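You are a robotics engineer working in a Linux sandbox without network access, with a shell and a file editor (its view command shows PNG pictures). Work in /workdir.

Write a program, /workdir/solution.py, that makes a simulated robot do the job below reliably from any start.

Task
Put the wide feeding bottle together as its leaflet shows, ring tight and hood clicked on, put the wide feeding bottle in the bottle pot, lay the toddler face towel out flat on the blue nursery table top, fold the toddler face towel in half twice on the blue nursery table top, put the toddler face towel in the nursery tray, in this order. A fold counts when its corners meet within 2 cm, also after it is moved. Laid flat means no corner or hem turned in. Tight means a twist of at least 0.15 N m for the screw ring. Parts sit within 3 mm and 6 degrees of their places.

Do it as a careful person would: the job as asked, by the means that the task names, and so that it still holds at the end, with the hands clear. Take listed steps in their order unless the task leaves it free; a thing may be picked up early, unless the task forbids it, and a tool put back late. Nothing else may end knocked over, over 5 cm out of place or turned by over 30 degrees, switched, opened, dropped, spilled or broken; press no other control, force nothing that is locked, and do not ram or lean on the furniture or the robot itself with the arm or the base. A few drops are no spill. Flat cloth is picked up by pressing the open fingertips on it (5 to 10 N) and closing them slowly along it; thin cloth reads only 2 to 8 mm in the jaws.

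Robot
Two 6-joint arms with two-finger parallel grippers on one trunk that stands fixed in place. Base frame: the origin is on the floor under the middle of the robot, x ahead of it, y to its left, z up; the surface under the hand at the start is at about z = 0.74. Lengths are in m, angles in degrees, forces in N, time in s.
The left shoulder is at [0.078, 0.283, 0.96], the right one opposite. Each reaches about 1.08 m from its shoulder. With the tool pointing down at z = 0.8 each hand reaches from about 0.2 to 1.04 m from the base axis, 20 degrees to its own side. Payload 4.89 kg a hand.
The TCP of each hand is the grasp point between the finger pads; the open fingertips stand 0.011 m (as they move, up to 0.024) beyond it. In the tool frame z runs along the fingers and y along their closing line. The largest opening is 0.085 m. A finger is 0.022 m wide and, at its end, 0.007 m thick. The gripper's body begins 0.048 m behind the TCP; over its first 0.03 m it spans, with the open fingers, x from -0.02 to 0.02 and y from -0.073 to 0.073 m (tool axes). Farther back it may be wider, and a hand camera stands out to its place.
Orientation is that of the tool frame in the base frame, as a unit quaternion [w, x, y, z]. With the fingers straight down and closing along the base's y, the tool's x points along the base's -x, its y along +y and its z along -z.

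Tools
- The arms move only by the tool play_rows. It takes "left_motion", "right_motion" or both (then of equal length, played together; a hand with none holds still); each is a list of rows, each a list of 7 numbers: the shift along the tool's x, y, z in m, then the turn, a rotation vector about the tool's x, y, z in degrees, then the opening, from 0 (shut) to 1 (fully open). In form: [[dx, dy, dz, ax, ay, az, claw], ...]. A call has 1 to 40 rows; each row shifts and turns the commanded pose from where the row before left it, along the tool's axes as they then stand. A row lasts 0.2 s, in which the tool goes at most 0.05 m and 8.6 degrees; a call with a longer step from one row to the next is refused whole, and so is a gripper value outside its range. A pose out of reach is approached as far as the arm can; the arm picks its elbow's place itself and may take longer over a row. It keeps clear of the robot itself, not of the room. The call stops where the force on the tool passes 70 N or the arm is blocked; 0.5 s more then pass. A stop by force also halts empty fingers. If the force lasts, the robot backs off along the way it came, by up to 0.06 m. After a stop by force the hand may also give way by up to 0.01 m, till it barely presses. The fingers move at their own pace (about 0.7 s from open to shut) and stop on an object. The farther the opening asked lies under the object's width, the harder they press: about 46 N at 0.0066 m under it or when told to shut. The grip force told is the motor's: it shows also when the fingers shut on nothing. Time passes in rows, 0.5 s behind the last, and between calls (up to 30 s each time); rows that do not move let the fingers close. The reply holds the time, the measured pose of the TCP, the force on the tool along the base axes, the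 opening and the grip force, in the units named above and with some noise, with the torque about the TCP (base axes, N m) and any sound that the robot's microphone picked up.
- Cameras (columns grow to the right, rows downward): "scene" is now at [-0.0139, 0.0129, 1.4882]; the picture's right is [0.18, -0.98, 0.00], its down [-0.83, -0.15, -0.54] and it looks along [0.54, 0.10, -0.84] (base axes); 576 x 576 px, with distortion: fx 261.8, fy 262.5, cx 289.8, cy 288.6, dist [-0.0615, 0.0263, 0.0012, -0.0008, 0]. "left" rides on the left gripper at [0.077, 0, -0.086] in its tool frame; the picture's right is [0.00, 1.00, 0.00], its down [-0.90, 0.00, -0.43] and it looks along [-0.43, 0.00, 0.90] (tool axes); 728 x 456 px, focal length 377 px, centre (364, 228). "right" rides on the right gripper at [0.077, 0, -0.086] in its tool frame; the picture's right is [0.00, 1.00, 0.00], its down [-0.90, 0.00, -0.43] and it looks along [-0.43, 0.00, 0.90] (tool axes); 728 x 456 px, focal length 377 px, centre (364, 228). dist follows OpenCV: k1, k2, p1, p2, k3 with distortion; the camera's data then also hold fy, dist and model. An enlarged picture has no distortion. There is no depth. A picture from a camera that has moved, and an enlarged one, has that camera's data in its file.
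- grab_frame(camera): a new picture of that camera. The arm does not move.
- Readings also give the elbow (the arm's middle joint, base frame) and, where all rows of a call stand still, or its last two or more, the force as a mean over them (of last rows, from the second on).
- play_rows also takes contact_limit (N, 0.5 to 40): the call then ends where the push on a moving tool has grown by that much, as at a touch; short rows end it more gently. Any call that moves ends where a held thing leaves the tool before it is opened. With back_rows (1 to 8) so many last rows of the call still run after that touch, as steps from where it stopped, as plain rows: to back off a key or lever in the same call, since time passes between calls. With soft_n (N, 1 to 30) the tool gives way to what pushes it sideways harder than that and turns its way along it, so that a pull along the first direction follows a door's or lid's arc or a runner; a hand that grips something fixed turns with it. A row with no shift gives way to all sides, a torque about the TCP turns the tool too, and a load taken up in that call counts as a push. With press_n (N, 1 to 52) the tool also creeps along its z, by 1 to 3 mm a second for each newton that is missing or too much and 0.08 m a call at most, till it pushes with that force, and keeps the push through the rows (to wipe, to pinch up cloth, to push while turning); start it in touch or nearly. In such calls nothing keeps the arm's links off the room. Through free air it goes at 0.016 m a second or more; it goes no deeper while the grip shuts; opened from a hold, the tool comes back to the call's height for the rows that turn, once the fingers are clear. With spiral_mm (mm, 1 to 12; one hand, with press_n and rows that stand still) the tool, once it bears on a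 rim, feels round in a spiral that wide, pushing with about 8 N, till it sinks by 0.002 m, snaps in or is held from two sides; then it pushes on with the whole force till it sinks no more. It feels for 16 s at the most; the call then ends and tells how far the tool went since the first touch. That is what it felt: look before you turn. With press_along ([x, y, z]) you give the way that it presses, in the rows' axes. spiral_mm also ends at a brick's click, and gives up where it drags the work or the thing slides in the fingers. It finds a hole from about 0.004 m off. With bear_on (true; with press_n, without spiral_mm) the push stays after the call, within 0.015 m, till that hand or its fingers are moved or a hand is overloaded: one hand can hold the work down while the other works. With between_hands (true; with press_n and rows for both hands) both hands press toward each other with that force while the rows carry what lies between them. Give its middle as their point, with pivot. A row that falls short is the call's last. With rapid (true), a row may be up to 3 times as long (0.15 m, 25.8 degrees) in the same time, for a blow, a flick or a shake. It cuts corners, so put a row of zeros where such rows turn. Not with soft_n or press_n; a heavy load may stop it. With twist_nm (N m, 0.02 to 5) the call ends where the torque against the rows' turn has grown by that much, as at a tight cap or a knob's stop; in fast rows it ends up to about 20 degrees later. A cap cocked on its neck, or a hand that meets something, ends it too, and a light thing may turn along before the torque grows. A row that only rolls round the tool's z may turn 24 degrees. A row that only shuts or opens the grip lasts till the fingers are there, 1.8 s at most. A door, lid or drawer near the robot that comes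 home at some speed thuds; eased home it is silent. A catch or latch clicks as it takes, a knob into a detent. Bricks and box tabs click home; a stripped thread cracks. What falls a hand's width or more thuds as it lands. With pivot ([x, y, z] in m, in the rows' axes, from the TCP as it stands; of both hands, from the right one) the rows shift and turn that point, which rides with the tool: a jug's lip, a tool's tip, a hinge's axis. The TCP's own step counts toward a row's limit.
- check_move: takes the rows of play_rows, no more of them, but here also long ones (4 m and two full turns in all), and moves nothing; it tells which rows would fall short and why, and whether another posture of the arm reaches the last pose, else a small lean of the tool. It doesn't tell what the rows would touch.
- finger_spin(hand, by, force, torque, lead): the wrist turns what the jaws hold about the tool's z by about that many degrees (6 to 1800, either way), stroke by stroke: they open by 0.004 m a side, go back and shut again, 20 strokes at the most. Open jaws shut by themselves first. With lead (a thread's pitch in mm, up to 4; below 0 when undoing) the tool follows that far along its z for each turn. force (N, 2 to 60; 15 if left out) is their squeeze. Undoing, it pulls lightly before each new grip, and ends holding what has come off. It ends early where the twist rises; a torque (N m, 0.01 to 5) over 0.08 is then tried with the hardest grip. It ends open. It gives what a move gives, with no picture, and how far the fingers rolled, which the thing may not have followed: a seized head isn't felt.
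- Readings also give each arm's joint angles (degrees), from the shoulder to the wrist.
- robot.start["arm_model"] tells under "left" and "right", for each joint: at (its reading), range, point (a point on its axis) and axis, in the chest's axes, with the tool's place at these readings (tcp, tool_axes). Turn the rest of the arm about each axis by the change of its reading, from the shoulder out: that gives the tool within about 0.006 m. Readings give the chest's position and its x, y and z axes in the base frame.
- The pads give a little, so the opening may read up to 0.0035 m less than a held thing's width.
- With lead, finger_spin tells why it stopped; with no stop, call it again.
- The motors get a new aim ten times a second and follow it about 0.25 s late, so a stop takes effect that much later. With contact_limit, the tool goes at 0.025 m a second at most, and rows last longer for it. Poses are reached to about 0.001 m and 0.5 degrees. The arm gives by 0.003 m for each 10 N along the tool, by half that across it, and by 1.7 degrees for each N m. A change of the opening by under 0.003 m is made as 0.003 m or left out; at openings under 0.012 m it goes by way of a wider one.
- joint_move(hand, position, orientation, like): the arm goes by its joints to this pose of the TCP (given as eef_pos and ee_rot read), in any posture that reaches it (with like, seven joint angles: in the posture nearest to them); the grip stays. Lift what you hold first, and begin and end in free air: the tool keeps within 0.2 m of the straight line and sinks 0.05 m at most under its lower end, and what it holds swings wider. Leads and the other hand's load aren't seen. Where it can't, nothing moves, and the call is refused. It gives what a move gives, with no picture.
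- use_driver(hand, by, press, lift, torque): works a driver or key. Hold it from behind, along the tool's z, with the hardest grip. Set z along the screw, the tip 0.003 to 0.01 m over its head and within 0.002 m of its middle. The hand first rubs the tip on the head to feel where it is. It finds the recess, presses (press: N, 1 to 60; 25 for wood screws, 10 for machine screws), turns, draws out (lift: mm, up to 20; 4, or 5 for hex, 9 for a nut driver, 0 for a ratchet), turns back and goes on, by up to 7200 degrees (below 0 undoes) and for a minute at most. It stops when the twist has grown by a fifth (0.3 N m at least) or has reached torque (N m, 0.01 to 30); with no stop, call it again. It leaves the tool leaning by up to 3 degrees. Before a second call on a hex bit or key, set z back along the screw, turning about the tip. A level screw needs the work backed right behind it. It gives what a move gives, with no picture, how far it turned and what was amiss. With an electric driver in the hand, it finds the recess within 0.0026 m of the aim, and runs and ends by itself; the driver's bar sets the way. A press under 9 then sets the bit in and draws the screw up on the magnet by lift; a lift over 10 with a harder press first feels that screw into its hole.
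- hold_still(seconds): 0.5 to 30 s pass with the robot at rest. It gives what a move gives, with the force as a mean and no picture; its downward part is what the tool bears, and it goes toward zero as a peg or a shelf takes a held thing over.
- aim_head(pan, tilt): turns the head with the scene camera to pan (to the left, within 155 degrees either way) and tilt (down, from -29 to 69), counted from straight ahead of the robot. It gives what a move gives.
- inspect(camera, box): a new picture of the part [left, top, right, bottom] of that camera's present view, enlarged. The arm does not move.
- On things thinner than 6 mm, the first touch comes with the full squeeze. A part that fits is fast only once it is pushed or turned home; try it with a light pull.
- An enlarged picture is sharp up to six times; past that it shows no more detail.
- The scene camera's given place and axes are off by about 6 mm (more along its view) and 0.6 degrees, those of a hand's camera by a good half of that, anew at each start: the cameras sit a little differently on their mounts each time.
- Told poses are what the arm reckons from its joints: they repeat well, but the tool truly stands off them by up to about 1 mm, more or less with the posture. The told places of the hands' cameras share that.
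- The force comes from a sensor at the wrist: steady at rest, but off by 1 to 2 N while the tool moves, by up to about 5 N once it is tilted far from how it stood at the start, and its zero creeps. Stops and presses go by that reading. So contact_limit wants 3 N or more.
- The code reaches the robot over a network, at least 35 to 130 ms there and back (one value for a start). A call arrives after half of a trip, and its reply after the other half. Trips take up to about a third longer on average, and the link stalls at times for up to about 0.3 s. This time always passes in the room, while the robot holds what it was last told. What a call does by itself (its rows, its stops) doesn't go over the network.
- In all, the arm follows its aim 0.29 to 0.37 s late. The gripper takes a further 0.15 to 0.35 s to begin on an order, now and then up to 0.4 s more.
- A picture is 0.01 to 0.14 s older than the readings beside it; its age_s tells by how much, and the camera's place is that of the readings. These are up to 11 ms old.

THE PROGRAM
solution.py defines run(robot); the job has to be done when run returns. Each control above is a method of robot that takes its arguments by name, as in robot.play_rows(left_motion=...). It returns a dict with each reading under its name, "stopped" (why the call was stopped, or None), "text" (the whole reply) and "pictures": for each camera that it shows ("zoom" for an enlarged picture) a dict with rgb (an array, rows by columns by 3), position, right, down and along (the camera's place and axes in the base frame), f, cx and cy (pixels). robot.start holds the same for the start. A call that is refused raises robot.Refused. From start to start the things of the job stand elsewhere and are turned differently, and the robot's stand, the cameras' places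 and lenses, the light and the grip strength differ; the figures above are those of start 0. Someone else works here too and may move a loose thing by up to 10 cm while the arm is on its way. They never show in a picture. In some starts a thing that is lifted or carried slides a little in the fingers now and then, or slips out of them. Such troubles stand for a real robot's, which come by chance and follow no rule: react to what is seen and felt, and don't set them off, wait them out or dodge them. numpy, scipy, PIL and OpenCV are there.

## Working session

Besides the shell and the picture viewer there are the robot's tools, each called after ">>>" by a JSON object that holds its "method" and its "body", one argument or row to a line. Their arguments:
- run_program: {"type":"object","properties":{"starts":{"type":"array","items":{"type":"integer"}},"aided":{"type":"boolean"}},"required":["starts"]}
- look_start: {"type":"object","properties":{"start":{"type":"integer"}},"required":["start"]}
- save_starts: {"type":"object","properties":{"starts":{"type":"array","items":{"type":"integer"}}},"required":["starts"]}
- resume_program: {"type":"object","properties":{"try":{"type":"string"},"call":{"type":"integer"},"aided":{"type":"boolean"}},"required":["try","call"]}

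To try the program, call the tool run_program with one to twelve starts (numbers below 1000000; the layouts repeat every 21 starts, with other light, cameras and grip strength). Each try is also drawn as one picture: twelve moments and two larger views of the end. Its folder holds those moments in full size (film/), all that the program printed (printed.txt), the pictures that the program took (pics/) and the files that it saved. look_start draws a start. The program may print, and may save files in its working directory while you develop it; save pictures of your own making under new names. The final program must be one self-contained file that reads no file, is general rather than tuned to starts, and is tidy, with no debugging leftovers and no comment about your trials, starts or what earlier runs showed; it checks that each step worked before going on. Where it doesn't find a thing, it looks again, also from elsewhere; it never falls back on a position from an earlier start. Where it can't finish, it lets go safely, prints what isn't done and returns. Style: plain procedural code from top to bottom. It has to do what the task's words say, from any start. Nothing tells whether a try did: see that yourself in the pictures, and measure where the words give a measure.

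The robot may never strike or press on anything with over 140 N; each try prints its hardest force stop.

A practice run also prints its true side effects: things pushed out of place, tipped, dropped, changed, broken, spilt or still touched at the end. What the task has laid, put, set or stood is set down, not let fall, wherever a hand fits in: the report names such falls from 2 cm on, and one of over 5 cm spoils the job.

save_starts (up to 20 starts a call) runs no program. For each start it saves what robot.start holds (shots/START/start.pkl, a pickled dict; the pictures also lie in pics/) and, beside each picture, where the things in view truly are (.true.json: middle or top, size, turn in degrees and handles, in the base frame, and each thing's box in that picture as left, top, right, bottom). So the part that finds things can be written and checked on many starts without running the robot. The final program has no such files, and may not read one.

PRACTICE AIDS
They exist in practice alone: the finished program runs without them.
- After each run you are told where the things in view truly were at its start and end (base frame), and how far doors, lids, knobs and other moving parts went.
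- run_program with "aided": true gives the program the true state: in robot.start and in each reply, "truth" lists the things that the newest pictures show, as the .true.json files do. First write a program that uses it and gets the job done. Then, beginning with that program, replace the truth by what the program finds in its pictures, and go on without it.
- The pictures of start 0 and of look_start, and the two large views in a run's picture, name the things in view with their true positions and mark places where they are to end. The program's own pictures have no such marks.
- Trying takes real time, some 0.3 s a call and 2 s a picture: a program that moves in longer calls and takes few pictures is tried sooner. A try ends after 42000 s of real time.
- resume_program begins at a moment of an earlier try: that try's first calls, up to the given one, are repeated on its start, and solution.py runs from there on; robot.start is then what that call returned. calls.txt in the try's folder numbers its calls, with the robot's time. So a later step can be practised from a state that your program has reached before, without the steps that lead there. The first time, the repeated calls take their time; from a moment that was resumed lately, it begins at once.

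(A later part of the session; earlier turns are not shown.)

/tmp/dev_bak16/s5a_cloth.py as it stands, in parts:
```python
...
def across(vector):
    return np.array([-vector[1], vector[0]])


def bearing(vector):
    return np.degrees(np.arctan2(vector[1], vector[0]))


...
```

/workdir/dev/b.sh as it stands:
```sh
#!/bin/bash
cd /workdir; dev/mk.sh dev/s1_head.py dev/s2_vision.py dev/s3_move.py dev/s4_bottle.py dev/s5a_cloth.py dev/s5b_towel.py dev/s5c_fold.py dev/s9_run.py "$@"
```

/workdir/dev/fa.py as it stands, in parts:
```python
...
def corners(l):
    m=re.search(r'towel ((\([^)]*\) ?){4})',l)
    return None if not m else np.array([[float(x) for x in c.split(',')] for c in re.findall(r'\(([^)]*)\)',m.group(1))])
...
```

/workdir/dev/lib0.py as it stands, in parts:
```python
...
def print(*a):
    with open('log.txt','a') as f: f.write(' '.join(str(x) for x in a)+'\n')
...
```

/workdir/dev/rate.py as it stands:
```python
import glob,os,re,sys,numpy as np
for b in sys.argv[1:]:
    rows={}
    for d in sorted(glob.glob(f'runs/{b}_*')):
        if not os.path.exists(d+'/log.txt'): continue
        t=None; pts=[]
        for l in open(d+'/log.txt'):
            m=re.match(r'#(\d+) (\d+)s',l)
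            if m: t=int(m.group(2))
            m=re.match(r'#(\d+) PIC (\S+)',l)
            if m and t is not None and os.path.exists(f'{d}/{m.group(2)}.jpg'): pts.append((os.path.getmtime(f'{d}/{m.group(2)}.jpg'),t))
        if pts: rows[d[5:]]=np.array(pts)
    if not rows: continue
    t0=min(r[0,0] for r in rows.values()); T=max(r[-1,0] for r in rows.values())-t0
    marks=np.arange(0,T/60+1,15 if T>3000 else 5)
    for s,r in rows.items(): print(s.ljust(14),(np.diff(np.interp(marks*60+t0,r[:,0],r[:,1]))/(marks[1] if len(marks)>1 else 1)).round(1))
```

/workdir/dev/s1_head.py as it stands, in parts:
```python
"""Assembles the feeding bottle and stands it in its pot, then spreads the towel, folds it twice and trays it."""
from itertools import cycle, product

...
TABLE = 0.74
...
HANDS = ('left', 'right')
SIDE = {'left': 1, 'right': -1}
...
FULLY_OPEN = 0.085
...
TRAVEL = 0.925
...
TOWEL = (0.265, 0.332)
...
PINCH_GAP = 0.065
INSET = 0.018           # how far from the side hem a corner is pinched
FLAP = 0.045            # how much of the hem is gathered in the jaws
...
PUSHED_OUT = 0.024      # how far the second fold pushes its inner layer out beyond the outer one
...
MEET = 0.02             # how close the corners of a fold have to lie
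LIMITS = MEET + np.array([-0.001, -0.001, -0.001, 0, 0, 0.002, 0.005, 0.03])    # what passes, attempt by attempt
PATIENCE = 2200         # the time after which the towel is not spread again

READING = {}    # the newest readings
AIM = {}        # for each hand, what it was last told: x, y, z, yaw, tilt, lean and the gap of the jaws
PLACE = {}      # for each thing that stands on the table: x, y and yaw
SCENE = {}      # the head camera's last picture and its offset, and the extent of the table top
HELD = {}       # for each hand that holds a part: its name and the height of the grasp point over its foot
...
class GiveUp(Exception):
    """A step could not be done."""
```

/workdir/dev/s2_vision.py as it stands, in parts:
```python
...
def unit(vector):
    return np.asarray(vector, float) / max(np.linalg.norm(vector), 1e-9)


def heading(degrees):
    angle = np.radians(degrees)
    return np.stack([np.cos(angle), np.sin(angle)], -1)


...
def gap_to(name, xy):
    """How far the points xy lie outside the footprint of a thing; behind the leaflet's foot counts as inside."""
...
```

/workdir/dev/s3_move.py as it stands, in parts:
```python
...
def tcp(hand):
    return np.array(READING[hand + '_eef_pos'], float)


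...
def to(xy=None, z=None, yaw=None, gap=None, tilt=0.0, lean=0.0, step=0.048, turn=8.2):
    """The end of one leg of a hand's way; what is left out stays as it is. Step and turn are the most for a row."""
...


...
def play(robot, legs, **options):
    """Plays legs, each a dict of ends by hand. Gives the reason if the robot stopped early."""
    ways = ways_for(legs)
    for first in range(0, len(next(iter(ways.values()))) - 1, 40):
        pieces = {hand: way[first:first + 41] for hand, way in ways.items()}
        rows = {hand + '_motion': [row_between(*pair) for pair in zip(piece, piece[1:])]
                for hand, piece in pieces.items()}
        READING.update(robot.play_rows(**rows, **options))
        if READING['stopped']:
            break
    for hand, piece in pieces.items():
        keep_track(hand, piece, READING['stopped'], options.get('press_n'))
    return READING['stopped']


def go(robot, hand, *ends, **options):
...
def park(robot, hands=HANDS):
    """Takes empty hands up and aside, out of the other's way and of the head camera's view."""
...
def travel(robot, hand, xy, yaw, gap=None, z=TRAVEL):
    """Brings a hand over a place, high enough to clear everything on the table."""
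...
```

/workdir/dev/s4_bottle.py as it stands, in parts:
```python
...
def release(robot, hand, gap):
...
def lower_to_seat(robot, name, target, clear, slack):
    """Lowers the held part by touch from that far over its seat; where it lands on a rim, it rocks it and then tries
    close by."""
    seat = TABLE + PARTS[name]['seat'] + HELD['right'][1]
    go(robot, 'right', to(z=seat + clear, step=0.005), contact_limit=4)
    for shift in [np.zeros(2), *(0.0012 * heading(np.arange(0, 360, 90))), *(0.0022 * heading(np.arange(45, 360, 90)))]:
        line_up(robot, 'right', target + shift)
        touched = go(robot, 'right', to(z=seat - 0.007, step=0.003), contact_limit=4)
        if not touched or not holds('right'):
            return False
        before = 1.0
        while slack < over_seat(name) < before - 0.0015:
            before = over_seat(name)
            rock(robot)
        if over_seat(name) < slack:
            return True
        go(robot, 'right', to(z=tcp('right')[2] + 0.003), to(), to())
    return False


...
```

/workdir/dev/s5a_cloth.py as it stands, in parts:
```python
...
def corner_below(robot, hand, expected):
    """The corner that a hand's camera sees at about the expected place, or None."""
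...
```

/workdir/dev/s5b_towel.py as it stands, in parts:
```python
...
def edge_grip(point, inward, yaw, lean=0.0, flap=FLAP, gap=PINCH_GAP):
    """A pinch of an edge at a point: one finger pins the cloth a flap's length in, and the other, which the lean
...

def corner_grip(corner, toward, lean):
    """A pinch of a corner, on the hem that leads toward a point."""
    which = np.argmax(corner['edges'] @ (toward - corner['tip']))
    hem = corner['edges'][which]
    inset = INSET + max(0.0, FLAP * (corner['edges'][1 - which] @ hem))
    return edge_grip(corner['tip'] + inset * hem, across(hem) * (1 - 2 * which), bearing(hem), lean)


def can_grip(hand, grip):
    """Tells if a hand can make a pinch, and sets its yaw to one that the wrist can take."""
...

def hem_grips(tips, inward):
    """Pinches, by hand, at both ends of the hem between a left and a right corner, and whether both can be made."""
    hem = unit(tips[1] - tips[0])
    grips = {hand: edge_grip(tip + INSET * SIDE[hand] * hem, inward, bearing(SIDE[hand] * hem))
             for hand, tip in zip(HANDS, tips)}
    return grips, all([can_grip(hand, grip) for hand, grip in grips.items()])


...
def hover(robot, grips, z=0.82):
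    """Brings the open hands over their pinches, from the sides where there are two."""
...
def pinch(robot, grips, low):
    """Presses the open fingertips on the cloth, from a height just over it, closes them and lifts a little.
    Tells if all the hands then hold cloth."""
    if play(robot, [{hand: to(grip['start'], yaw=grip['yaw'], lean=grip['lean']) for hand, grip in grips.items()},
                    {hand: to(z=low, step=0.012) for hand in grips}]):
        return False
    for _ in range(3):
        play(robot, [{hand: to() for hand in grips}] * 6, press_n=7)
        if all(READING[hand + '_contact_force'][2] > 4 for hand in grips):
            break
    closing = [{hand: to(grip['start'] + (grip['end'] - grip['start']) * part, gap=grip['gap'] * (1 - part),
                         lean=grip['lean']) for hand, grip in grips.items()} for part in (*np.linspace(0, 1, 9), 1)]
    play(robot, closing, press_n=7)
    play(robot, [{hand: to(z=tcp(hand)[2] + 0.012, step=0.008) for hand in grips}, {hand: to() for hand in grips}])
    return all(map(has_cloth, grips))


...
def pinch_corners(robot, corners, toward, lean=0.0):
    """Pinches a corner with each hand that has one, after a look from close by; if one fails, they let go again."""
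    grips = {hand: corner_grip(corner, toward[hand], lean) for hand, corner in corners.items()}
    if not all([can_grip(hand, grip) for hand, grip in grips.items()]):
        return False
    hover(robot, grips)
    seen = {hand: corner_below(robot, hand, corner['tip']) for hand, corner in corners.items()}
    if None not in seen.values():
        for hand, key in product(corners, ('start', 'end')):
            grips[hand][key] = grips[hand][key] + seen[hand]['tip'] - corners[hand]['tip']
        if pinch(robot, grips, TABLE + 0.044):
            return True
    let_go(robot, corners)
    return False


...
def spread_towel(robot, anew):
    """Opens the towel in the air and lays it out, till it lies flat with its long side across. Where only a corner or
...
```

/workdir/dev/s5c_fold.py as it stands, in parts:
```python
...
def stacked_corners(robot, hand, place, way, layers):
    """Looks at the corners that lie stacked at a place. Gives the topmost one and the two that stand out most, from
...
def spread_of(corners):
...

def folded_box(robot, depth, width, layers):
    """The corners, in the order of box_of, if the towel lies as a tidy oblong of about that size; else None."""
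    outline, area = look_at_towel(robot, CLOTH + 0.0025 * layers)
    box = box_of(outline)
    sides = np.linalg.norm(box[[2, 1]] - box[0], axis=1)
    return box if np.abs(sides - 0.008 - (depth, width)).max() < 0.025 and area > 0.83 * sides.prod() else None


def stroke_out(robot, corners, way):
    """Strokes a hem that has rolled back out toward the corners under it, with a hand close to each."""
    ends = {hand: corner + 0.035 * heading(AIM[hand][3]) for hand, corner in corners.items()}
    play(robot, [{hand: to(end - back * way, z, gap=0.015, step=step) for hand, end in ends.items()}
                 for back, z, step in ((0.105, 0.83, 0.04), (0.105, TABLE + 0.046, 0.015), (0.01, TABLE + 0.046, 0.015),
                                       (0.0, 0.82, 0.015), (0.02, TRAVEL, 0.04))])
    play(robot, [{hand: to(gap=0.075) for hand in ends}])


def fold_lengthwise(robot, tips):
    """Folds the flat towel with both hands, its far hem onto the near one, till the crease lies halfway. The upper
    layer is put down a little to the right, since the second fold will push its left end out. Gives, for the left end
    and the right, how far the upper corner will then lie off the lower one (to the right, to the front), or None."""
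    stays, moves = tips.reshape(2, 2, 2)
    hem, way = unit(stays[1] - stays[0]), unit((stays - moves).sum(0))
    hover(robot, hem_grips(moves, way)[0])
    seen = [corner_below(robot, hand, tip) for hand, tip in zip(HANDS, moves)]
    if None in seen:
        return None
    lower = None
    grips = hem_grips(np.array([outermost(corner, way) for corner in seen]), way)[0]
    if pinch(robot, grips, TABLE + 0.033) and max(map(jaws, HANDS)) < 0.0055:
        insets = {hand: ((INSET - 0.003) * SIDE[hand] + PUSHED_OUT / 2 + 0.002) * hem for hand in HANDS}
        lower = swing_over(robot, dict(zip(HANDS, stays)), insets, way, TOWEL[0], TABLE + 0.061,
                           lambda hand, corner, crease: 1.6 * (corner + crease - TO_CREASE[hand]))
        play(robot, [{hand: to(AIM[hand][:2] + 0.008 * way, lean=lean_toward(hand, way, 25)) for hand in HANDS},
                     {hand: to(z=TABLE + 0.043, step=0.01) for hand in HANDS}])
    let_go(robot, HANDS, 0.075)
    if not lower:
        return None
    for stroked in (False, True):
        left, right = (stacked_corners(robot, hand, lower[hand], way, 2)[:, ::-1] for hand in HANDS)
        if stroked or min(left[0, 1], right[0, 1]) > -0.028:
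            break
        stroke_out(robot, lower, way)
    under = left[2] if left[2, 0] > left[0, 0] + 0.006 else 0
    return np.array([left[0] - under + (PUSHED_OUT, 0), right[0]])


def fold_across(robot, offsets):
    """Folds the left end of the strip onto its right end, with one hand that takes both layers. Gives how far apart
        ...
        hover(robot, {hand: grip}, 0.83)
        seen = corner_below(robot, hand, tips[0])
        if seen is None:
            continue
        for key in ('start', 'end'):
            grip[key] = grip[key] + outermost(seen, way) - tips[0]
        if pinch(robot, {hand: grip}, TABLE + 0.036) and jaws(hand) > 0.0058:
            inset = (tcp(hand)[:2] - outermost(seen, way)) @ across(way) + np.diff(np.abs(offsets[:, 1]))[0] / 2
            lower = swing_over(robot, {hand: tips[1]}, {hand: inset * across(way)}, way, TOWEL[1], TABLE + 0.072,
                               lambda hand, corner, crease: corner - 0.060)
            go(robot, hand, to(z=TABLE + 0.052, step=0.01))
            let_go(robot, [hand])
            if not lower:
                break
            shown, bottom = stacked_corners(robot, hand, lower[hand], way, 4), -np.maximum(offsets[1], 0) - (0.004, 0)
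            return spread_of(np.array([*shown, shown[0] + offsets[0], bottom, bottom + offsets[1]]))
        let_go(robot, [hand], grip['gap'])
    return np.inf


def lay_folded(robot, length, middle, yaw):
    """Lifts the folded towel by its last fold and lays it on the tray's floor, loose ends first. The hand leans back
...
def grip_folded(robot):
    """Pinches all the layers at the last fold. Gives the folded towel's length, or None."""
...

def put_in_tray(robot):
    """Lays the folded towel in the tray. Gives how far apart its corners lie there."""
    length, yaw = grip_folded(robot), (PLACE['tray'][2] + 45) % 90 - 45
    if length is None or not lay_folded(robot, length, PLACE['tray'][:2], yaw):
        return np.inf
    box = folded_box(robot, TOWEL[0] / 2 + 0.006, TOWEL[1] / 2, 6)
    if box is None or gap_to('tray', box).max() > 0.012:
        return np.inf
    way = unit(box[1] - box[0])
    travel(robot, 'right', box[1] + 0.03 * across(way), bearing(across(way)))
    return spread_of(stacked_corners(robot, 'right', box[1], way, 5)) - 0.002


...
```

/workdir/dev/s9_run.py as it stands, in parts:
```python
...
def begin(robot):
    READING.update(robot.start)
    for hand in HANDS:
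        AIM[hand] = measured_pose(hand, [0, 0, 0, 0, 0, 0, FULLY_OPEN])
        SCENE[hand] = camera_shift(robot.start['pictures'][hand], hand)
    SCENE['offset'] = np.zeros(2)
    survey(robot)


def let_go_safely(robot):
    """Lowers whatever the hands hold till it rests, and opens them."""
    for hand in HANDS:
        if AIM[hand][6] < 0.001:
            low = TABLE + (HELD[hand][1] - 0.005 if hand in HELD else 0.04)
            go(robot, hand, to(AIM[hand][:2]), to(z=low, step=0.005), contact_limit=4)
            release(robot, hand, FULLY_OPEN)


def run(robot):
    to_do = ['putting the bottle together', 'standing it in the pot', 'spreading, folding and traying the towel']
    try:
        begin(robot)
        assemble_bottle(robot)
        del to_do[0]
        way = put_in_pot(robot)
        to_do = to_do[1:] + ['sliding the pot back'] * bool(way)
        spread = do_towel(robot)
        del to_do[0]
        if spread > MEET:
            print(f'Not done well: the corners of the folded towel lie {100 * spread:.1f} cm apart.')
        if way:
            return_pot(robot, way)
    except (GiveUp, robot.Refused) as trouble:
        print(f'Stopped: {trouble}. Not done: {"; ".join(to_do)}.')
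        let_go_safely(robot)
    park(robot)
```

```bash
cd /workdir
python3 - <<'E'
def rep(f,a,b):
    s=open(f).read(); assert s.count(a)==1,(f,a,s.count(a)); open(f,'w').write(s.replace(a,b))
f='dev/s1_head.py'
rep(f,"from itertools import","import time\nfrom itertools import")
rep(f,"""LIMITS = MEET + np.array([-0.001, -0.001, -0.001, 0, 0, 0.002, 0.005, 0.03])    # what passes, attempt by attempt
PATIENCE = 2200         # the time after which the towel is not spread again
""","""PATIENCE = 2400         # the time on the robot's clock after which the towel is not spread again
REAL_TIME = 41000       # the real time after which the job is broken off
""")
rep(f,"SCENE = {}      # the head camera's last picture and its offset, and the extent of the table top",
      "SCENE = {}      # the head camera's last picture, the cameras' offsets, the table's edge and the time to stop")
f='dev/s3_move.py'
rep(f,'''Gives the reason if the robot stopped early."""
''','''Gives the reason if the robot stopped early."""
    if time.time() > SCENE['until']:
        raise GiveUp('the time is up')
''')
rep('dev/s4_bottle.py',"to(z=seat - 0.007, step=0.003)","to(z=seat - (0.014 if name == 'hood' else 0.007), step=0.003)")
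f='dev/s5b_towel.py'
s=open('dev/s5a_cloth.py').read(); g='dev/s5a_cloth.py' if 'def corner_grip' in s else f
rep(g,'''def corner_grip(corner, toward, lean):
    """A pinch of a corner, on the hem that leads toward a point."""
    which = np.argmax(corner['edges'] @ (toward - corner['tip']))
    hem = corner['edges'][which]
    inset = INSET + max(0.0, FLAP * (corner['edges'][1 - which] @ hem))
    return edge_grip(corner['tip'] + inset * hem, across(hem) * (1 - 2 * which), bearing(hem), lean)


''','')
rep(g,'''def hem_grips(tips, inward):''','''def corner_grip(hand, corner, tip, toward, lean):
    """A pinch of a corner with its tip at that place, on the hem that leads toward a point; a narrow one if room is
    short. None if the hand cannot make it."""
    which = np.argmax(corner['edges'] @ (toward - corner['tip']))
    hem = corner['edges'][which]
    point = tip + hem * (INSET + max(0.0, FLAP * (corner['edges'][1 - which] @ hem)))
    for gap in (PINCH_GAP, FLAP + 0.005):
        grip = edge_grip(point, across(hem) * (1 - 2 * which), bearing(hem), lean, FLAP, gap)
        if can_grip(hand, grip):
            return grip
    return None


def hem_grips(tips, inward):''')
rep(f,'''    grips = {hand: corner_grip(corner, toward[hand], lean) for hand, corner in corners.items()}
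    if not all([can_grip(hand, grip) for hand, grip in grips.items()]):
        return False
    hover(robot, grips)
    seen = {hand: corner_below(robot, hand, corner['tip']) for hand, corner in corners.items()}
    if None not in seen.values():
        for hand, key in product(corners, ('start', 'end')):
            grips[hand][key] = grips[hand][key] + seen[hand]['tip'] - corners[hand]['tip']
        if pinch(robot, grips, TABLE + 0.044):
            return True
''','''    grips = {hand: corner_grip(hand, corner, corner['tip'], toward[hand], lean) for hand, corner in corners.items()}
    if None in grips.values():
        return False
    hover(robot, grips)
    for hand, corner in corners.items():
        seen = corner_below(robot, hand, corner['tip'])
        grip = seen and corner_grip(hand, corner, seen['tip'], toward[hand], lean)
        grips[hand] = grip if grip and abs(grip['yaw'] - grips[hand]['yaw']) < 90 else None
    if None not in grips.values() and pinch(robot, grips, TABLE + 0.044):
        return True
''')
rep(f,'''    if play(robot, [{hand: to(grip['start'], yaw=grip['yaw'], lean=grip['lean']) for hand, grip in grips.items()},
''','''    if play(robot, [{hand: to(grip['start'], yaw=grip['yaw'], gap=grip['gap'], lean=grip['lean'])
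                     for hand, grip in grips.items()},
''')
f='dev/s5c_fold.py'
rep(f,'''def folded_box(robot, depth, width, layers):
    """The corners, in the order of box_of, if the towel lies as a tidy oblong of about that size; else None."""''',
'''def folded_box(robot, depth, width, layers, fill=0.83):
    """The corners, in the order of box_of, if the towel shows as an oblong of about that size; else None."""''')
rep(f,"area > 0.83 * sides.prod()","area > fill * sides.prod()")
s=open(f).read(); a=s.index('def stroke_out'); b=s.index('def fold_lengthwise')
s=s[:a]+'''def landed_corners(robot, corners, way, layers):
    """Looks at how a fold has landed on the corner under each hand. A hem that has rolled back is stroked out first."""
    seen = [stacked_corners(robot, hand, corner, way, layers) for hand, corner in corners.items()]
    if min(shown[0, 0] for shown in seen) > -0.024:
        return seen
    ends = {hand: corner + (0.01 + 0.0125 * layers) * heading(AIM[hand][3]) for hand, corner in corners.items()}
    low = TABLE + 0.036 + 0.005 * layers
    play(robot, [{hand: to(end - back * way, z, gap=0.015, step=step) for hand, end in ends.items()}
                 for back, z, step in ((0.105, low + 0.044, 0.04), (0.105, low, 0.015), (0.01, low, 0.015),
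                                       (0.0, low + 0.034, 0.015), (0.02, TRAVEL, 0.04))])
    play(robot, [{hand: to(gap=0.075) for hand in ends}])
    return [stacked_corners(robot, hand, corner, way, layers) for hand, corner in corners.items()]


'''+s[b:]
open(f,'w').write(s)
rep(f,"PUSHED_OUT / 2 + 0.002) * hem","PUSHED_OUT / 2 + 0.0055) * hem")
rep(f,'''    for stroked in (False, True):
        left, right = (stacked_corners(robot, hand, lower[hand], way, 2)[:, ::-1] for hand in HANDS)
        if stroked or min(left[0, 1], right[0, 1]) > -0.028:
            break
        stroke_out(robot, lower, way)
''','''    left, right = (shown[:, ::-1] for shown in landed_corners(robot, lower, way, 2))
''')
rep(f,"return np.array([left[0] - under + (PUSHED_OUT, 0), right[0]])","return np.array([left[0] - under + (PUSHED_OUT, 0), right[0]]) - (0, 0.0025)")
rep(f,'''{hand: inset * across(way)}, way, TOWEL[1], TABLE + 0.072,
                               lambda hand, corner, crease: corner - 0.060)''','''{hand: (inset + 0.002) * across(way)}, way, TOWEL[1],
                               TABLE + 0.072, lambda hand, corner, crease: corner - 0.0555)''')
rep(f,"shown, bottom = stacked_corners(robot, hand, lower[hand], way, 4), -np","shown, bottom = landed_corners(robot, lower, way, 4)[0], -np")
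s=open(f).read(); a=s.index('def put_in_tray')
s=s[:a]+'''def put_in_tray(robot, offsets):
    """Lays the folded towel in the tray. Gives how far apart its corners lie there. The lower ones show a little too
    near to the camera, and one that the first fold left short lies hidden behind them."""
    length, yaw = grip_folded(robot), (PLACE['tray'][2] + 45) % 90 - 45
    if length is None or not lay_folded(robot, length, PLACE['tray'][:2], yaw):
        return np.inf
    box = folded_box(robot, TOWEL[0] / 2 + 0.006, TOWEL[1] / 2, 6, 0.72)    # the bottle may hide a part of it
    if box is None or gap_to('tray', box).max() > 0.012:
        return np.inf
    way = unit(box[1] - box[0])
    travel(robot, 'right', box[1] + 0.03 * across(way), bearing(across(way)))
    shown = stacked_corners(robot, 'right', box[1], way, 5)
    shown[1:] -= (0.001, 0.0045)
    return spread_of(np.array([*shown, shown[1] + (0, min(0, offsets[1, 1] - 0.006))]))


def corners_meet(spread, when):
    """Tells if corners that lie so far apart may stay. Once the time for a new start runs short, more passes."""
    print(f'The corners lie {100 * spread:.1f} cm apart {when}.' if spread < 1 else f'The towel is untidy {when}.')
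    return spread < np.interp(PATIENCE - READING['time'], (400, 450, 900), (0.05, MEET + 0.004, MEET - 0.0005))


def do_towel(robot):
    """Spreads, folds and trays the towel, and starts over as soon as its corners do not meet. Gives how far apart they
    lie in the end."""
    while True:
        for anew in cycle((False, False, True)):
            offsets = fold_lengthwise(robot, spread_towel(robot, anew))
            if offsets is not None:
                break
        if not corners_meet(np.linalg.norm(offsets, axis=1).max(), 'after the first fold'):
            continue
        on_table = fold_across(robot, offsets)
        if not corners_meet(on_table, 'after the second fold'):
            continue
        in_tray = put_in_tray(robot, offsets)
        if corners_meet(in_tray, 'in the tray'):
            return max(on_table, in_tray)
'''
open(f,'w').write(s)
f='dev/s9_run.py'
rep(f,"    READING.update(robot.start)\n","    SCENE['until'] = time.time() + REAL_TIME\n    READING.update(robot.start)\n")
s=open(f).read(); a=s.index('def let_go_safely'); b=s.index('def run(')
s=s[:a]+'''def let_go_safely(robot):
    """Lowers what the hands hold till it rests, and opens them; of two that hold one thing, one lets go first."""
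    shut = sorted((hand for hand in HANDS if AIM[hand][6] < 0.001), key=lambda hand: (hand in HELD, tcp(hand)[2]))
    for hand in shut[:-1]:
        aside = AIM[hand][:2] + (0, 0.12 * SIDE[hand])
        go(robot, hand, to(gap=FULLY_OPEN), to(aside, max(AIM[hand][2], TRAVEL), tilt=AIM[hand][4]))
    for hand in shut[-1:]:
        park(robot, [HANDS[hand == 'left']])
        low = TABLE + (HELD[hand][1] - 0.005 if hand in HELD else 0.04)
        go(robot, hand, to(AIM[hand][:2], min(AIM[hand][2], low + 0.2)))
        go(robot, hand, to(z=low, step=0.005), contact_limit=4)
        release(robot, hand, FULLY_OPEN)


'''+s[b:]
open(f,'w').write(s)
rep(f,'''        let_go_safely(robot)
    park(robot)''','''        SCENE['until'] = np.inf
        let_go_safely(robot)
    SCENE['until'] = np.inf
    park(robot)''')
E
awk 'length>120 {print FILENAME":"FNR}' dev/s[0-9]*.py; cat dev/mock.py | head -150
```

```text
"""crude stand-in for the robot (kinematics, flat-colour pictures, toy grips), to catch crashes and bad rows before a real try"""
import sys,pickle,json,copy,os,importlib.util,numpy as np,cv2
from scipy.spatial.transform import Rotation as Rot
sys.path.insert(0,'/workdir/dev'); import kin,data
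class Refused(Exception): pass
N=dict(bottle='wide feeding bottle',sleeve='grip sleeve',vent='air vent',teat='amber teat',ring='screw ring',hood='teat hood',pot='bottle pot')
READS=dict(bottle=.036,sleeve=.027,vent=.0352,teat=.017,ring=.049,hood=.049); SEAT=dict(sleeve=.011,vent=.0925,teat=.11,ring=.1,hood=.107)
def col(m,h): a,b=m.HUES[h]; k=1.3 if h in('white','beige','yellow') else 1; return (105*np.exp(a)*k*0.8,128*k*0.8,140*np.exp(b)*k*0.8)
class Mock:
    Refused=Refused
    def __init__(s,sid,m):
        s.m=m; s.prof=copy.deepcopy(m.ROUND); s.start=pickle.load(open(f'/workdir/shots/{sid}/start.pkl','rb')); s.t=0; s.n=0; s.sid=sid
        s.T=data.all_truth(sid); s.th={k:np.r_[s.T[v]['centre'][:2],0.] for k,v in N.items()}; s.on=[]; s.held={}; s.tw=0
        s.front=s.T['blue nursery table top']['top']
        s.leaf=s.T.get('bottle leaflet') or dict(centre=[s.front[0]+0.2,s.front[1]],yaw=-90)
        s.P={h:np.array(s.start[h+'_eef_pos']) for h in('left','right')}
        s.R={h:Rot.from_quat(np.roll(s.start[h+'_ee_rot'],-1)).as_matrix() for h in s.P}; s.o={h:0.085 for h in s.P}
        s.q={h:np.array(s.start[h+'_joint angles']) for h in s.P}
        c=np.array(s.T['toddler face towel']['centre'][:2]); s.towel=c+np.array([[-.07,-.07],[.07,-.07],[.07,.07],[-.07,.07]])
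    def rep(s,**k):
        d={a:b for a,b in s.start.items() if a!='pictures'}; d['pictures']={}; d['time']=s.t; d['text']='time: 0'; s.n+=1
        for h in s.P:
            d[h+'_eef_pos']=s.P[h].tolist(); d[h+'_ee_rot']=np.roll(Rot.from_matrix(s.R[h]).as_quat(),1).tolist(); d[h+'_opening']=s.o[h]; d[h+'_joint angles']=s.q[h].tolist()
        d.update(k); return d
    def grip(s,h,w):
        if h in s.held:
            k,_=s.held[h]
            if w<=s.o[h]+0.002: return
            del s.held[h]
            if k in SEAT and k not in s.on:
                if np.linalg.norm(s.th[k][:2]-s.th['bottle'][:2])<0.005: s.on.append(k)
                else: s.th[k][2]=0
        s.o[h]=w
        for k in ['hood','ring','bottle','sleeve','vent','teat']:
            if k in s.on and k in('sleeve','vent','teat'): continue
            p=s.th[k]
            if np.linalg.norm(p[:2]-s.P[h][:2])<0.012 and w<READS[k] and 0<s.P[h][2]-.74-p[2]<s.prof[k][-1][0]+0.02 and s.R[h][2,2]<-0.9:
                s.held[h]=(k,s.P[h][2]-.74-p[2]); s.o[h]=READS[k]; return
        S=s.stack()
        if 'tighten_ring' in S and h=='left' and w<0.05: s.o[h]=0.05
        elif w<0.004 and (s.P[h][2]<0.83 or s.cloth.get(h) or 'take_lowest_tip' in S):
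            if not s.cloth.get(h): s.hang=.2 if 'pinch_middle' in S else .385; s.t0=s.t
            s.o[h]=0.009 if 'put_in_tray' in S or 'fold_across' in S else 0.014 if 'move_folded' in S else 0.004; s.cloth[h]=True
        else:
            if s.cloth.get(h) and w>0.03 and s.t>s.last+2:
                s.last=s.t; T=s.towel
                if 'lay_flat' in S: m,y=s.m.towel_place()[:2]; f=s.m.heading(y); u=s.m.heading(y+90); m=m+.1325*f; s.towel=np.array([m+u*.166,m-u*.166,m-u*.166-f*.265,m+u*.166-f*.265])
                if 'fold_lengthwise' in S: s.towel=np.array([(T[0]+T[3])/2,(T[1]+T[2])/2,T[2],T[3]]); s.part=None
                if 'fold_across' in S: s.towel=np.array([(T[0]+T[1])/2,T[1],T[2],(T[2]+T[3])/2]); s.part=None
                if 'lay_folded' in S: s.towel=T-T.mean(0)+s.T['nursery tray']['centre'][:2]
            s.cloth[h]=False
    def stack(s):
        f=sys._getframe(); out=[]
        while f: out.append(f.f_code.co_name); f=f.f_back
        return out
    stage=0; last=0
    cloth={}
    def play_rows(s,left_motion=None,right_motion=None,rapid=False,**k):
        if left_motion and right_motion: assert len(left_motion)==len(right_motion)
        stop=None; text=''; json.dumps([left_motion,right_motion,k]); assert not(rapid and k.get('press_n'))
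        for h,m in(('left',left_motion),('right',right_motion)):
            if not m: continue
            assert 1<=len(m)<=40; worst=0; bad=0
            for r in m:
                r=np.array(r); f=3 if rapid else 1
                assert np.linalg.norm(r[:3])<=0.05*f and 0<=r[6]<=1,r
                assert np.linalg.norm(r[3:6])<=(24 if np.abs(r[[0,1,3,4]]).max()<1e-6 and abs(r[2])<3e-4 and not rapid else 8.6*f),r
                s.P[h]=s.P[h]+s.R[h]@r[:3]; s.R[h]=s.R[h]@Rot.from_rotvec(r[3:6],degrees=True).as_matrix(); s.grip(h,r[6]*0.085)
                s.q[h],e=kin.ik(h,s.q[h],s.P[h],s.R[h]); bad=bad if worst>0.002 else (s.P[h].round(3),s.q[h].round()); worst=max(worst,e)
                if 'contact_limit' in k: s.t+=max(0,np.linalg.norm(r[:3])/0.025-0.2)
                if h in s.held:
                    n,hold=s.held[h]; base=SEAT[n] if n in s.on or n in SEAT and np.linalg.norm(s.P[h][:2]-s.th['bottle'][:2])<0.005 else 0
                    if 'contact_limit' in k and s.P[h][2]<.74+hold+base: s.P[h][2]=.74+hold+base; stop="touch; the commanded pose now lies on the row's line"
                    s.th[n]=np.r_[s.P[h][:2],s.P[h][2]-.74-hold]
                    if k.get('press_n') and n in('ring','hood') and n not in s.on and base: s.on.append(n); text='heard: snap'*(n=='hood')
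                    if n in s.on: s.th['bottle']=s.th[n]-[0,0,SEAT[n]]
                for n in s.on: s.th[n]=s.th['bottle']+[0,0,SEAT[n]]
                d=s.th['bottle'][:2]-s.th['pot'][:2]
                if s.th['bottle'][2]<0.03 and 0.005<np.linalg.norm(d)<0.03: s.th['pot'][:2]+=d*(1-0.005/np.linalg.norm(d))
                if stop: break
            if k.get('press_n'):
                if h not in s.held: s.P[h][2]=0.766; s.grip(h,m[-1][6]*0.085)
                s.P[h][2]-=0.00044*k['press_n']*0
                s.sink={**getattr(s,'sink',{}),h:0.00044*k['press_n']}
            if worst>0.002:
                s.q[h]=kin.walk(h,s.P[h],s.R[h])[0]; sys.stderr.write(f'{s.sid}: call {s.n} {h} out of reach {worst:.3f} {bad}\n')
        if k.get('contact_limit')==3 and left_motion and right_motion:
            m=(s.P['left']+s.P['right'])/2; u=s.P['left']-m; u*=(0.19 if 'take_long_hem' in s.stack() else 0.15)/np.linalg.norm(u); s.P['left']=m+u; s.P['right']=m-u; stop='touch; measured'
        if 'twist_nm' in k:
            s.tw+=1; stop='torque; the commanded pose is now the measured one' if s.tw in(1,3) else None
        s.t+=0.2*len(left_motion or right_motion)+0.7
        r=s.rep(stopped=stop,text=text)
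        for h in s.P: r[h+'_contact_force']=[0,0,k.get('press_n',0)]
        for h,d in getattr(s,'sink',{}).items(): s.P[h][2]-=d
        s.sink={}
        return r
    def draw(s,p,size):
        m=s.m; im=np.zeros((*size,3),np.uint8); im[:]=col(m,'beige'); a=np.linspace(0,6.283,40)
        def fill(pts,h,hull=True):
            u=np.vstack([m.pixels(p,xy,.74+z) for xy,z in pts]); u=np.round(np.clip(u,-2e4,2e4)*8).astype(np.int32); cv2.fillPoly(im,[cv2.convexHull(u) if hull else u],col(m,h),8,3)
        box=np.array([[-1,-1],[1,-1],[1,1],[-1,1]]); fine=np.vstack([np.linspace(box[i],box[(i+1)%4],20) for i in range(4)])
        if 'dist' in p or p['f']>400: fill([(s.front[:2]+fine*[.365,.67],0)],'table',False)
        else: im[:]=col(m,'table')
        y=s.leaf['yaw']+90; foot=s.leaf['centre'][:2]-0.0965*m.heading(y)
        for z0,z1 in((0,.06),(.06,.12)): fill([(foot+m.turned([[z/2,-.21],[z/2,.21]],y),z) for z in(z0,z1)],'white')
        for n,h,k in(('nursery tray','white','tray'),('small towel basket','green','basket')):
            t=s.T[n]; fill([(t['centre'][:2]+m.turned(box*t['size'][:2]/2,t['yaw']),z) for z in(0,t['size'][2])],h)
        S=s.stack(); T=s.towel
        if 'take_long_hem' in S and all(s.cloth.values()):
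            L,R=s.P['left'][:2],s.P['right'][:2]; u=m.unit(L-R); f=-m.across(u); c=(L+R)/2
            T=s.towel=np.array([L,R,c-.047*u-.17*f,c-.13*f,c+.047*u-.17*f])
        if 'fold_gauge' in S:
            if 'fold_across' in S: T=np.array([(T[0]+T[1])/2,T[1],T[2],(T[2]+T[3])/2])
            else: x=(s.P['left'][:2]+s.P['right'][:2]-T[2]-T[3])/2@m.unit(T[0]-T[3]); k=.5+(x-.042)/2/.265; T=np.array([T[3]+k*(T[0]-T[3]),T[2]+k*(T[1]-T[2]),T[2],T[3]])
        if 'take_lowest_tip' in S:
            s.cloth={h:s.cloth.get(h) for h in s.P}; P=s.P[[h for h in s.P if s.cloth[h]][0]]; C=P[:2]+.05*np.c_[np.cos(a),np.sin(a)]
            fill([(P[None,:2],P[2]-.74),(C,P[2]-.74-s.hang+.06),(P[None,:2]+.02,P[2]-.74-s.hang)],'yellow')
        else: fill([(np.vstack([np.linspace(T[i-1],T[i],8) for i in range(len(T))]),0.003)],'yellow',False)
        for n in sorted(s.th,key=lambda n:(s.th[n][2]>0,s.th[n][2]-1e-3*np.linalg.norm(s.th[n][:2]-p['position'][:2]))):
            C=[(s.th[n][:2]+r*np.c_[np.cos(a),np.sin(a)],h+s.th[n][2]) for h,r in s.prof[n]]
            for A,B in zip(C,C[1:]): fill([A,B],dict(bottle='beige',sleeve='green',vent='blue',teat='yellow',ring='pink',hood='white',pot='purple')[n])
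        return dict(p,rgb=im)
    def cam(s,c):
        p=dict(s.start['pictures'][c])
        if c!='scene': R=s.R[c]; p.update(position=s.P[c]+R@[.077,0,-.086],right=R[:,1],down=R@[-.9028,0,-.43],along=R@[-.43,0,.9028])
        return p
    def grab_frame(s,camera): s.t+=.1; p=s.cam(camera); return dict(pictures={camera:s.draw(p,p['rgb'].shape[:2])},truth=[dict(name=v,centre=[*s.th[k][:2],.76],tilt=0,foot_top_z=s.T[v]['foot_top_z']) for k,v in N.items()])
    def inspect(s,camera,box):
        json.dumps(box); p=s.cam(camera); p.pop('dist',0); p.pop('fy',0); k=576/(box[2]-box[0]); assert 0<=box[0]<box[2]<=728 and 0<=box[1]<box[3]<=576,box
        p.update(f=p['f']*k,cx=(p['cx']-box[0])*k,cy=(p['cy']-box[1])*k); return dict(pictures={'zoom':s.draw(p,(576,576))})
    def hold_still(s,seconds): s.t+=seconds+0.5; return s.rep()
if __name__=='__main__':
    for sid in sys.argv[1:]:
        os.system(f'rm -rf /tmp/mock/{sid}'); os.makedirs(f'/tmp/mock/{sid}'); os.chdir(f'/tmp/mock/{sid}')
        sp=importlib.util.spec_from_file_location('sol','/workdir/solution.py'); m=importlib.util.module_from_spec(sp); sp.loader.exec_module(m)
        m.camera_shift=lambda *a:np.zeros(3); h0=m.hangs_open; cnt=[0]; m.hangs_open=lambda r:(h0(r),cnt.append(0),len(cnt)>2)[2]; r=Mock(int(sid),m); m.run(r); print(sid,'done',r.n,'calls',round(r.t),'s',r.on,flush=True)
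```

```bash
cd /workdir && cat dev/b.sh && dev/b.sh && wc -l solution.py && cat dev/s1_head.py && cat dev/s9_run.py
```

```text
#!/bin/bash
cd /workdir; dev/mk.sh dev/s1_head.py dev/s2_vision.py dev/s3_move.py dev/s4_bottle.py dev/s5a_cloth.py dev/s5b_towel.py dev/s5c_fold.py dev/s9_run.py "$@"
1900 solution.py
"""Assembles the feeding bottle and stands it in its pot, then spreads the towel, folds it twice and trays it."""
import time
from itertools import cycle, product

import cv2
import numpy as np
from scipy.ndimage import gaussian_filter1d, minimum_filter1d
from scipy.spatial.transform import Rotation

TABLE = 0.74
TABLE_DEPTH = 0.73
TABLE_THICK = 0.036
HANDS = ('left', 'right')
SIDE = {'left': 1, 'right': -1}
SHOULDER = {'left': np.array([0.02, 0.29]), 'right': np.array([0.02, -0.29])}
ARM_BASE = {'left': np.array([0.06, 0.42]), 'right': np.array([0.06, -0.42])}
FULLY_OPEN = 0.085
FINGERS_DOWN = np.diag([-1.0, 1.0, -1.0])
TRAVEL = 0.925
AHEAD = np.array([0.65, 0.0])
MEETING = np.array([0.55, -0.05, 0.98])    # where both hands work on one part

# Hues as (log red/green, log blue/green), counted from the hue of the table top.
HUES = {'table': (0, 0), 'white': (0.21, -0.17), 'beige': (0.27, -0.32), 'yellow': (0.40, -0.78),
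        'green': (-0.38, -0.50), 'blue': (-0.33, 0.31), 'pink': (0.75, 0.10), 'purple': (0.42, 0.42)}
# How much each hue speaks for a thing.
LOOKS = {'bottle': {'beige': 1, 'white': 0.7}, 'sleeve': {'green': 1}, 'vent': {'blue': 1}, 'teat': {'yellow': 1},
         'ring': {'pink': 1}, 'hood': {'white': 1}, 'pot': {'purple': 1}, 'tray': {'white': 1, 'beige': 1},
         'basket': {'green': 1, 'yellow': 1}, 'leaflet': {'white': 1, 'beige': 1, 'green': 1, 'pink': 1}}
# Round things by their profile of (height, radius); oblong things by half length, half width and height.
ROUND = {
    'bottle': [(0, 0.028), (0.011, 0.028), (0.078, 0.025), (0.105, 0.018)],
    'sleeve': [(0, 0.0285), (0.032, 0.029)],
    'vent': [(0, 0.0135), (0.013, 0.018), (0.016, 0.018), (0.021, 0.009)],
    'teat': [(0, 0.016), (0.003, 0.017), (0.036, 0.005), (0.040, 0.003)],
    'ring': [(0, 0.0245), (0.010, 0.025), (0.022, 0.0225)],
    'hood': [(0, 0.024), (0.022, 0.025), (0.052, 0.0125)],
    'pot': [(0, 0.036), (0.060, 0.040)],
}
OBLONG = {'leaflet': (0.0, 0.210, 0.265), 'tray': (0.110, 0.105, 0.035), 'basket': (0.125, 0.110, 0.045)}
LEAFLET_LEAN = 0.5

# For each part, in the leaflet's order: the height of the grasp point over its foot, the gap to come with, the gap
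# that centres it, what the jaws read when they hold it, and the height of its foot on the standing bottle.
PARTS = {
    'bottle': {'hold': 0.110, 'wide': 0.074, 'snug': 0.033, 'reads': (0.031, 0.041)},
    'sleeve': {'hold': 0.024, 'wide': 0.078, 'snug': 0.054, 'reads': (0.015, 0.046), 'seat': 0.011},
    'vent': {'hold': 0.032, 'wide': 0.056, 'snug': 0.033, 'reads': (0.031, 0.039), 'seat': 0.0925},
    'teat': {'hold': 0.034, 'wide': 0.050, 'snug': 0.020, 'reads': (0.008, 0.026), 'seat': 0.110},
    'ring': {'hold': 0.022, 'wide': 0.070, 'snug': 0.046, 'reads': (0.044, 0.053), 'seat': 0.100},
    'hood': {'hold': 0.034, 'wide': 0.070, 'snug': 0.046, 'reads': (0.044, 0.053), 'seat': 0.107},
}
SLIDE = 0.03            # how far a part may have slid down in the jaws
PITCH = 0.003
THREAD = 750            # how far the ring turns from the start of its thread until it is tight

TOWEL = (0.265, 0.332)
CLOTH = TABLE + 0.003   # the top of one layer
HANG = 1.17             # the height at which two hands hold the towel clear of the table
HIGH = 1.43             # the height at which one hand holds it while the other takes its lowest tip
HANDS_APART = 0.142
PINCH_GAP = 0.065
INSET = 0.018           # how far from the side hem a corner is pinched
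FLAP = 0.045            # how much of the hem is gathered in the jaws
LANDS = 0.03            # how far beyond the hand that hem comes to lie when it is let go
PUSHED_OUT = 0.024      # how far the second fold pushes its inner layer out beyond the outer one
TO_CREASE = {'left': 0.134, 'right': 0.128}    # from the near hem to the far side of the first fold, while it is held
MEET = 0.02             # how close the corners of a fold have to lie
PATIENCE = 2400         # the time on the robot's clock after which the towel is not spread again
REAL_TIME = 41000       # the real time after which the job is broken off

READING = {}    # the newest readings
AIM = {}        # for each hand, what it was last told: x, y, z, yaw, tilt, lean and the gap of the jaws
PLACE = {}      # for each thing that stands on the table: x, y and yaw
SCENE = {}      # the head camera's last picture, the cameras' offsets, the table's edge and the time to stop
HELD = {}       # for each hand that holds a part: its name and the height of the grasp point over its foot
MOUNTED = []    # the parts that are on the bottle


class GiveUp(Exception):
    """A step could not be done."""




# ---------------------------------------------------------------- the job

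def begin(robot):
    SCENE['until'] = time.time() + REAL_TIME
    READING.update(robot.start)
    for hand in HANDS:
        AIM[hand] = measured_pose(hand, [0, 0, 0, 0, 0, 0, FULLY_OPEN])
        SCENE[hand] = camera_shift(robot.start['pictures'][hand], hand)
    SCENE['offset'] = np.zeros(2)
    survey(robot)


def let_go_safely(robot):
    """Lowers what the hands hold till it rests, and opens them; of two that hold one thing, one lets go first."""
    shut = sorted((hand for hand in HANDS if AIM[hand][6] < 0.001), key=lambda hand: (hand in HELD, tcp(hand)[2]))
    for hand in shut[:-1]:
        aside = AIM[hand][:2] + (0, 0.12 * SIDE[hand])
        go(robot, hand, to(gap=FULLY_OPEN), to(aside, max(AIM[hand][2], TRAVEL), tilt=AIM[hand][4]))
    for hand in shut[-1:]:
        park(robot, [HANDS[hand == 'left']])
        low = TABLE + (HELD[hand][1] - 0.005 if hand in HELD else 0.04)
        go(robot, hand, to(AIM[hand][:2], min(AIM[hand][2], low + 0.2)))
        go(robot, hand, to(z=low, step=0.005), contact_limit=4)
        release(robot, hand, FULLY_OPEN)


def run(robot):
    to_do = ['putting the bottle together', 'standing it in the pot', 'spreading, folding and traying the towel']
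    try:
        begin(robot)
        assemble_bottle(robot)
        del to_do[0]
        way = put_in_pot(robot)
        to_do = to_do[1:] + ['sliding the pot back'] * bool(way)
        spread = do_towel(robot)
        del to_do[0]
        if spread > MEET:
            print(f'Not done well: the corners of the folded towel lie {100 * spread:.1f} cm apart.')
        if way:
            return_pot(robot, way)
    except (GiveUp, robot.Refused) as trouble:
        print(f'Stopped: {trouble}. Not done: {"; ".join(to_do)}.')
        SCENE['until'] = np.inf
        let_go_safely(robot)
    SCENE['until'] = np.inf
    park(robot)
```

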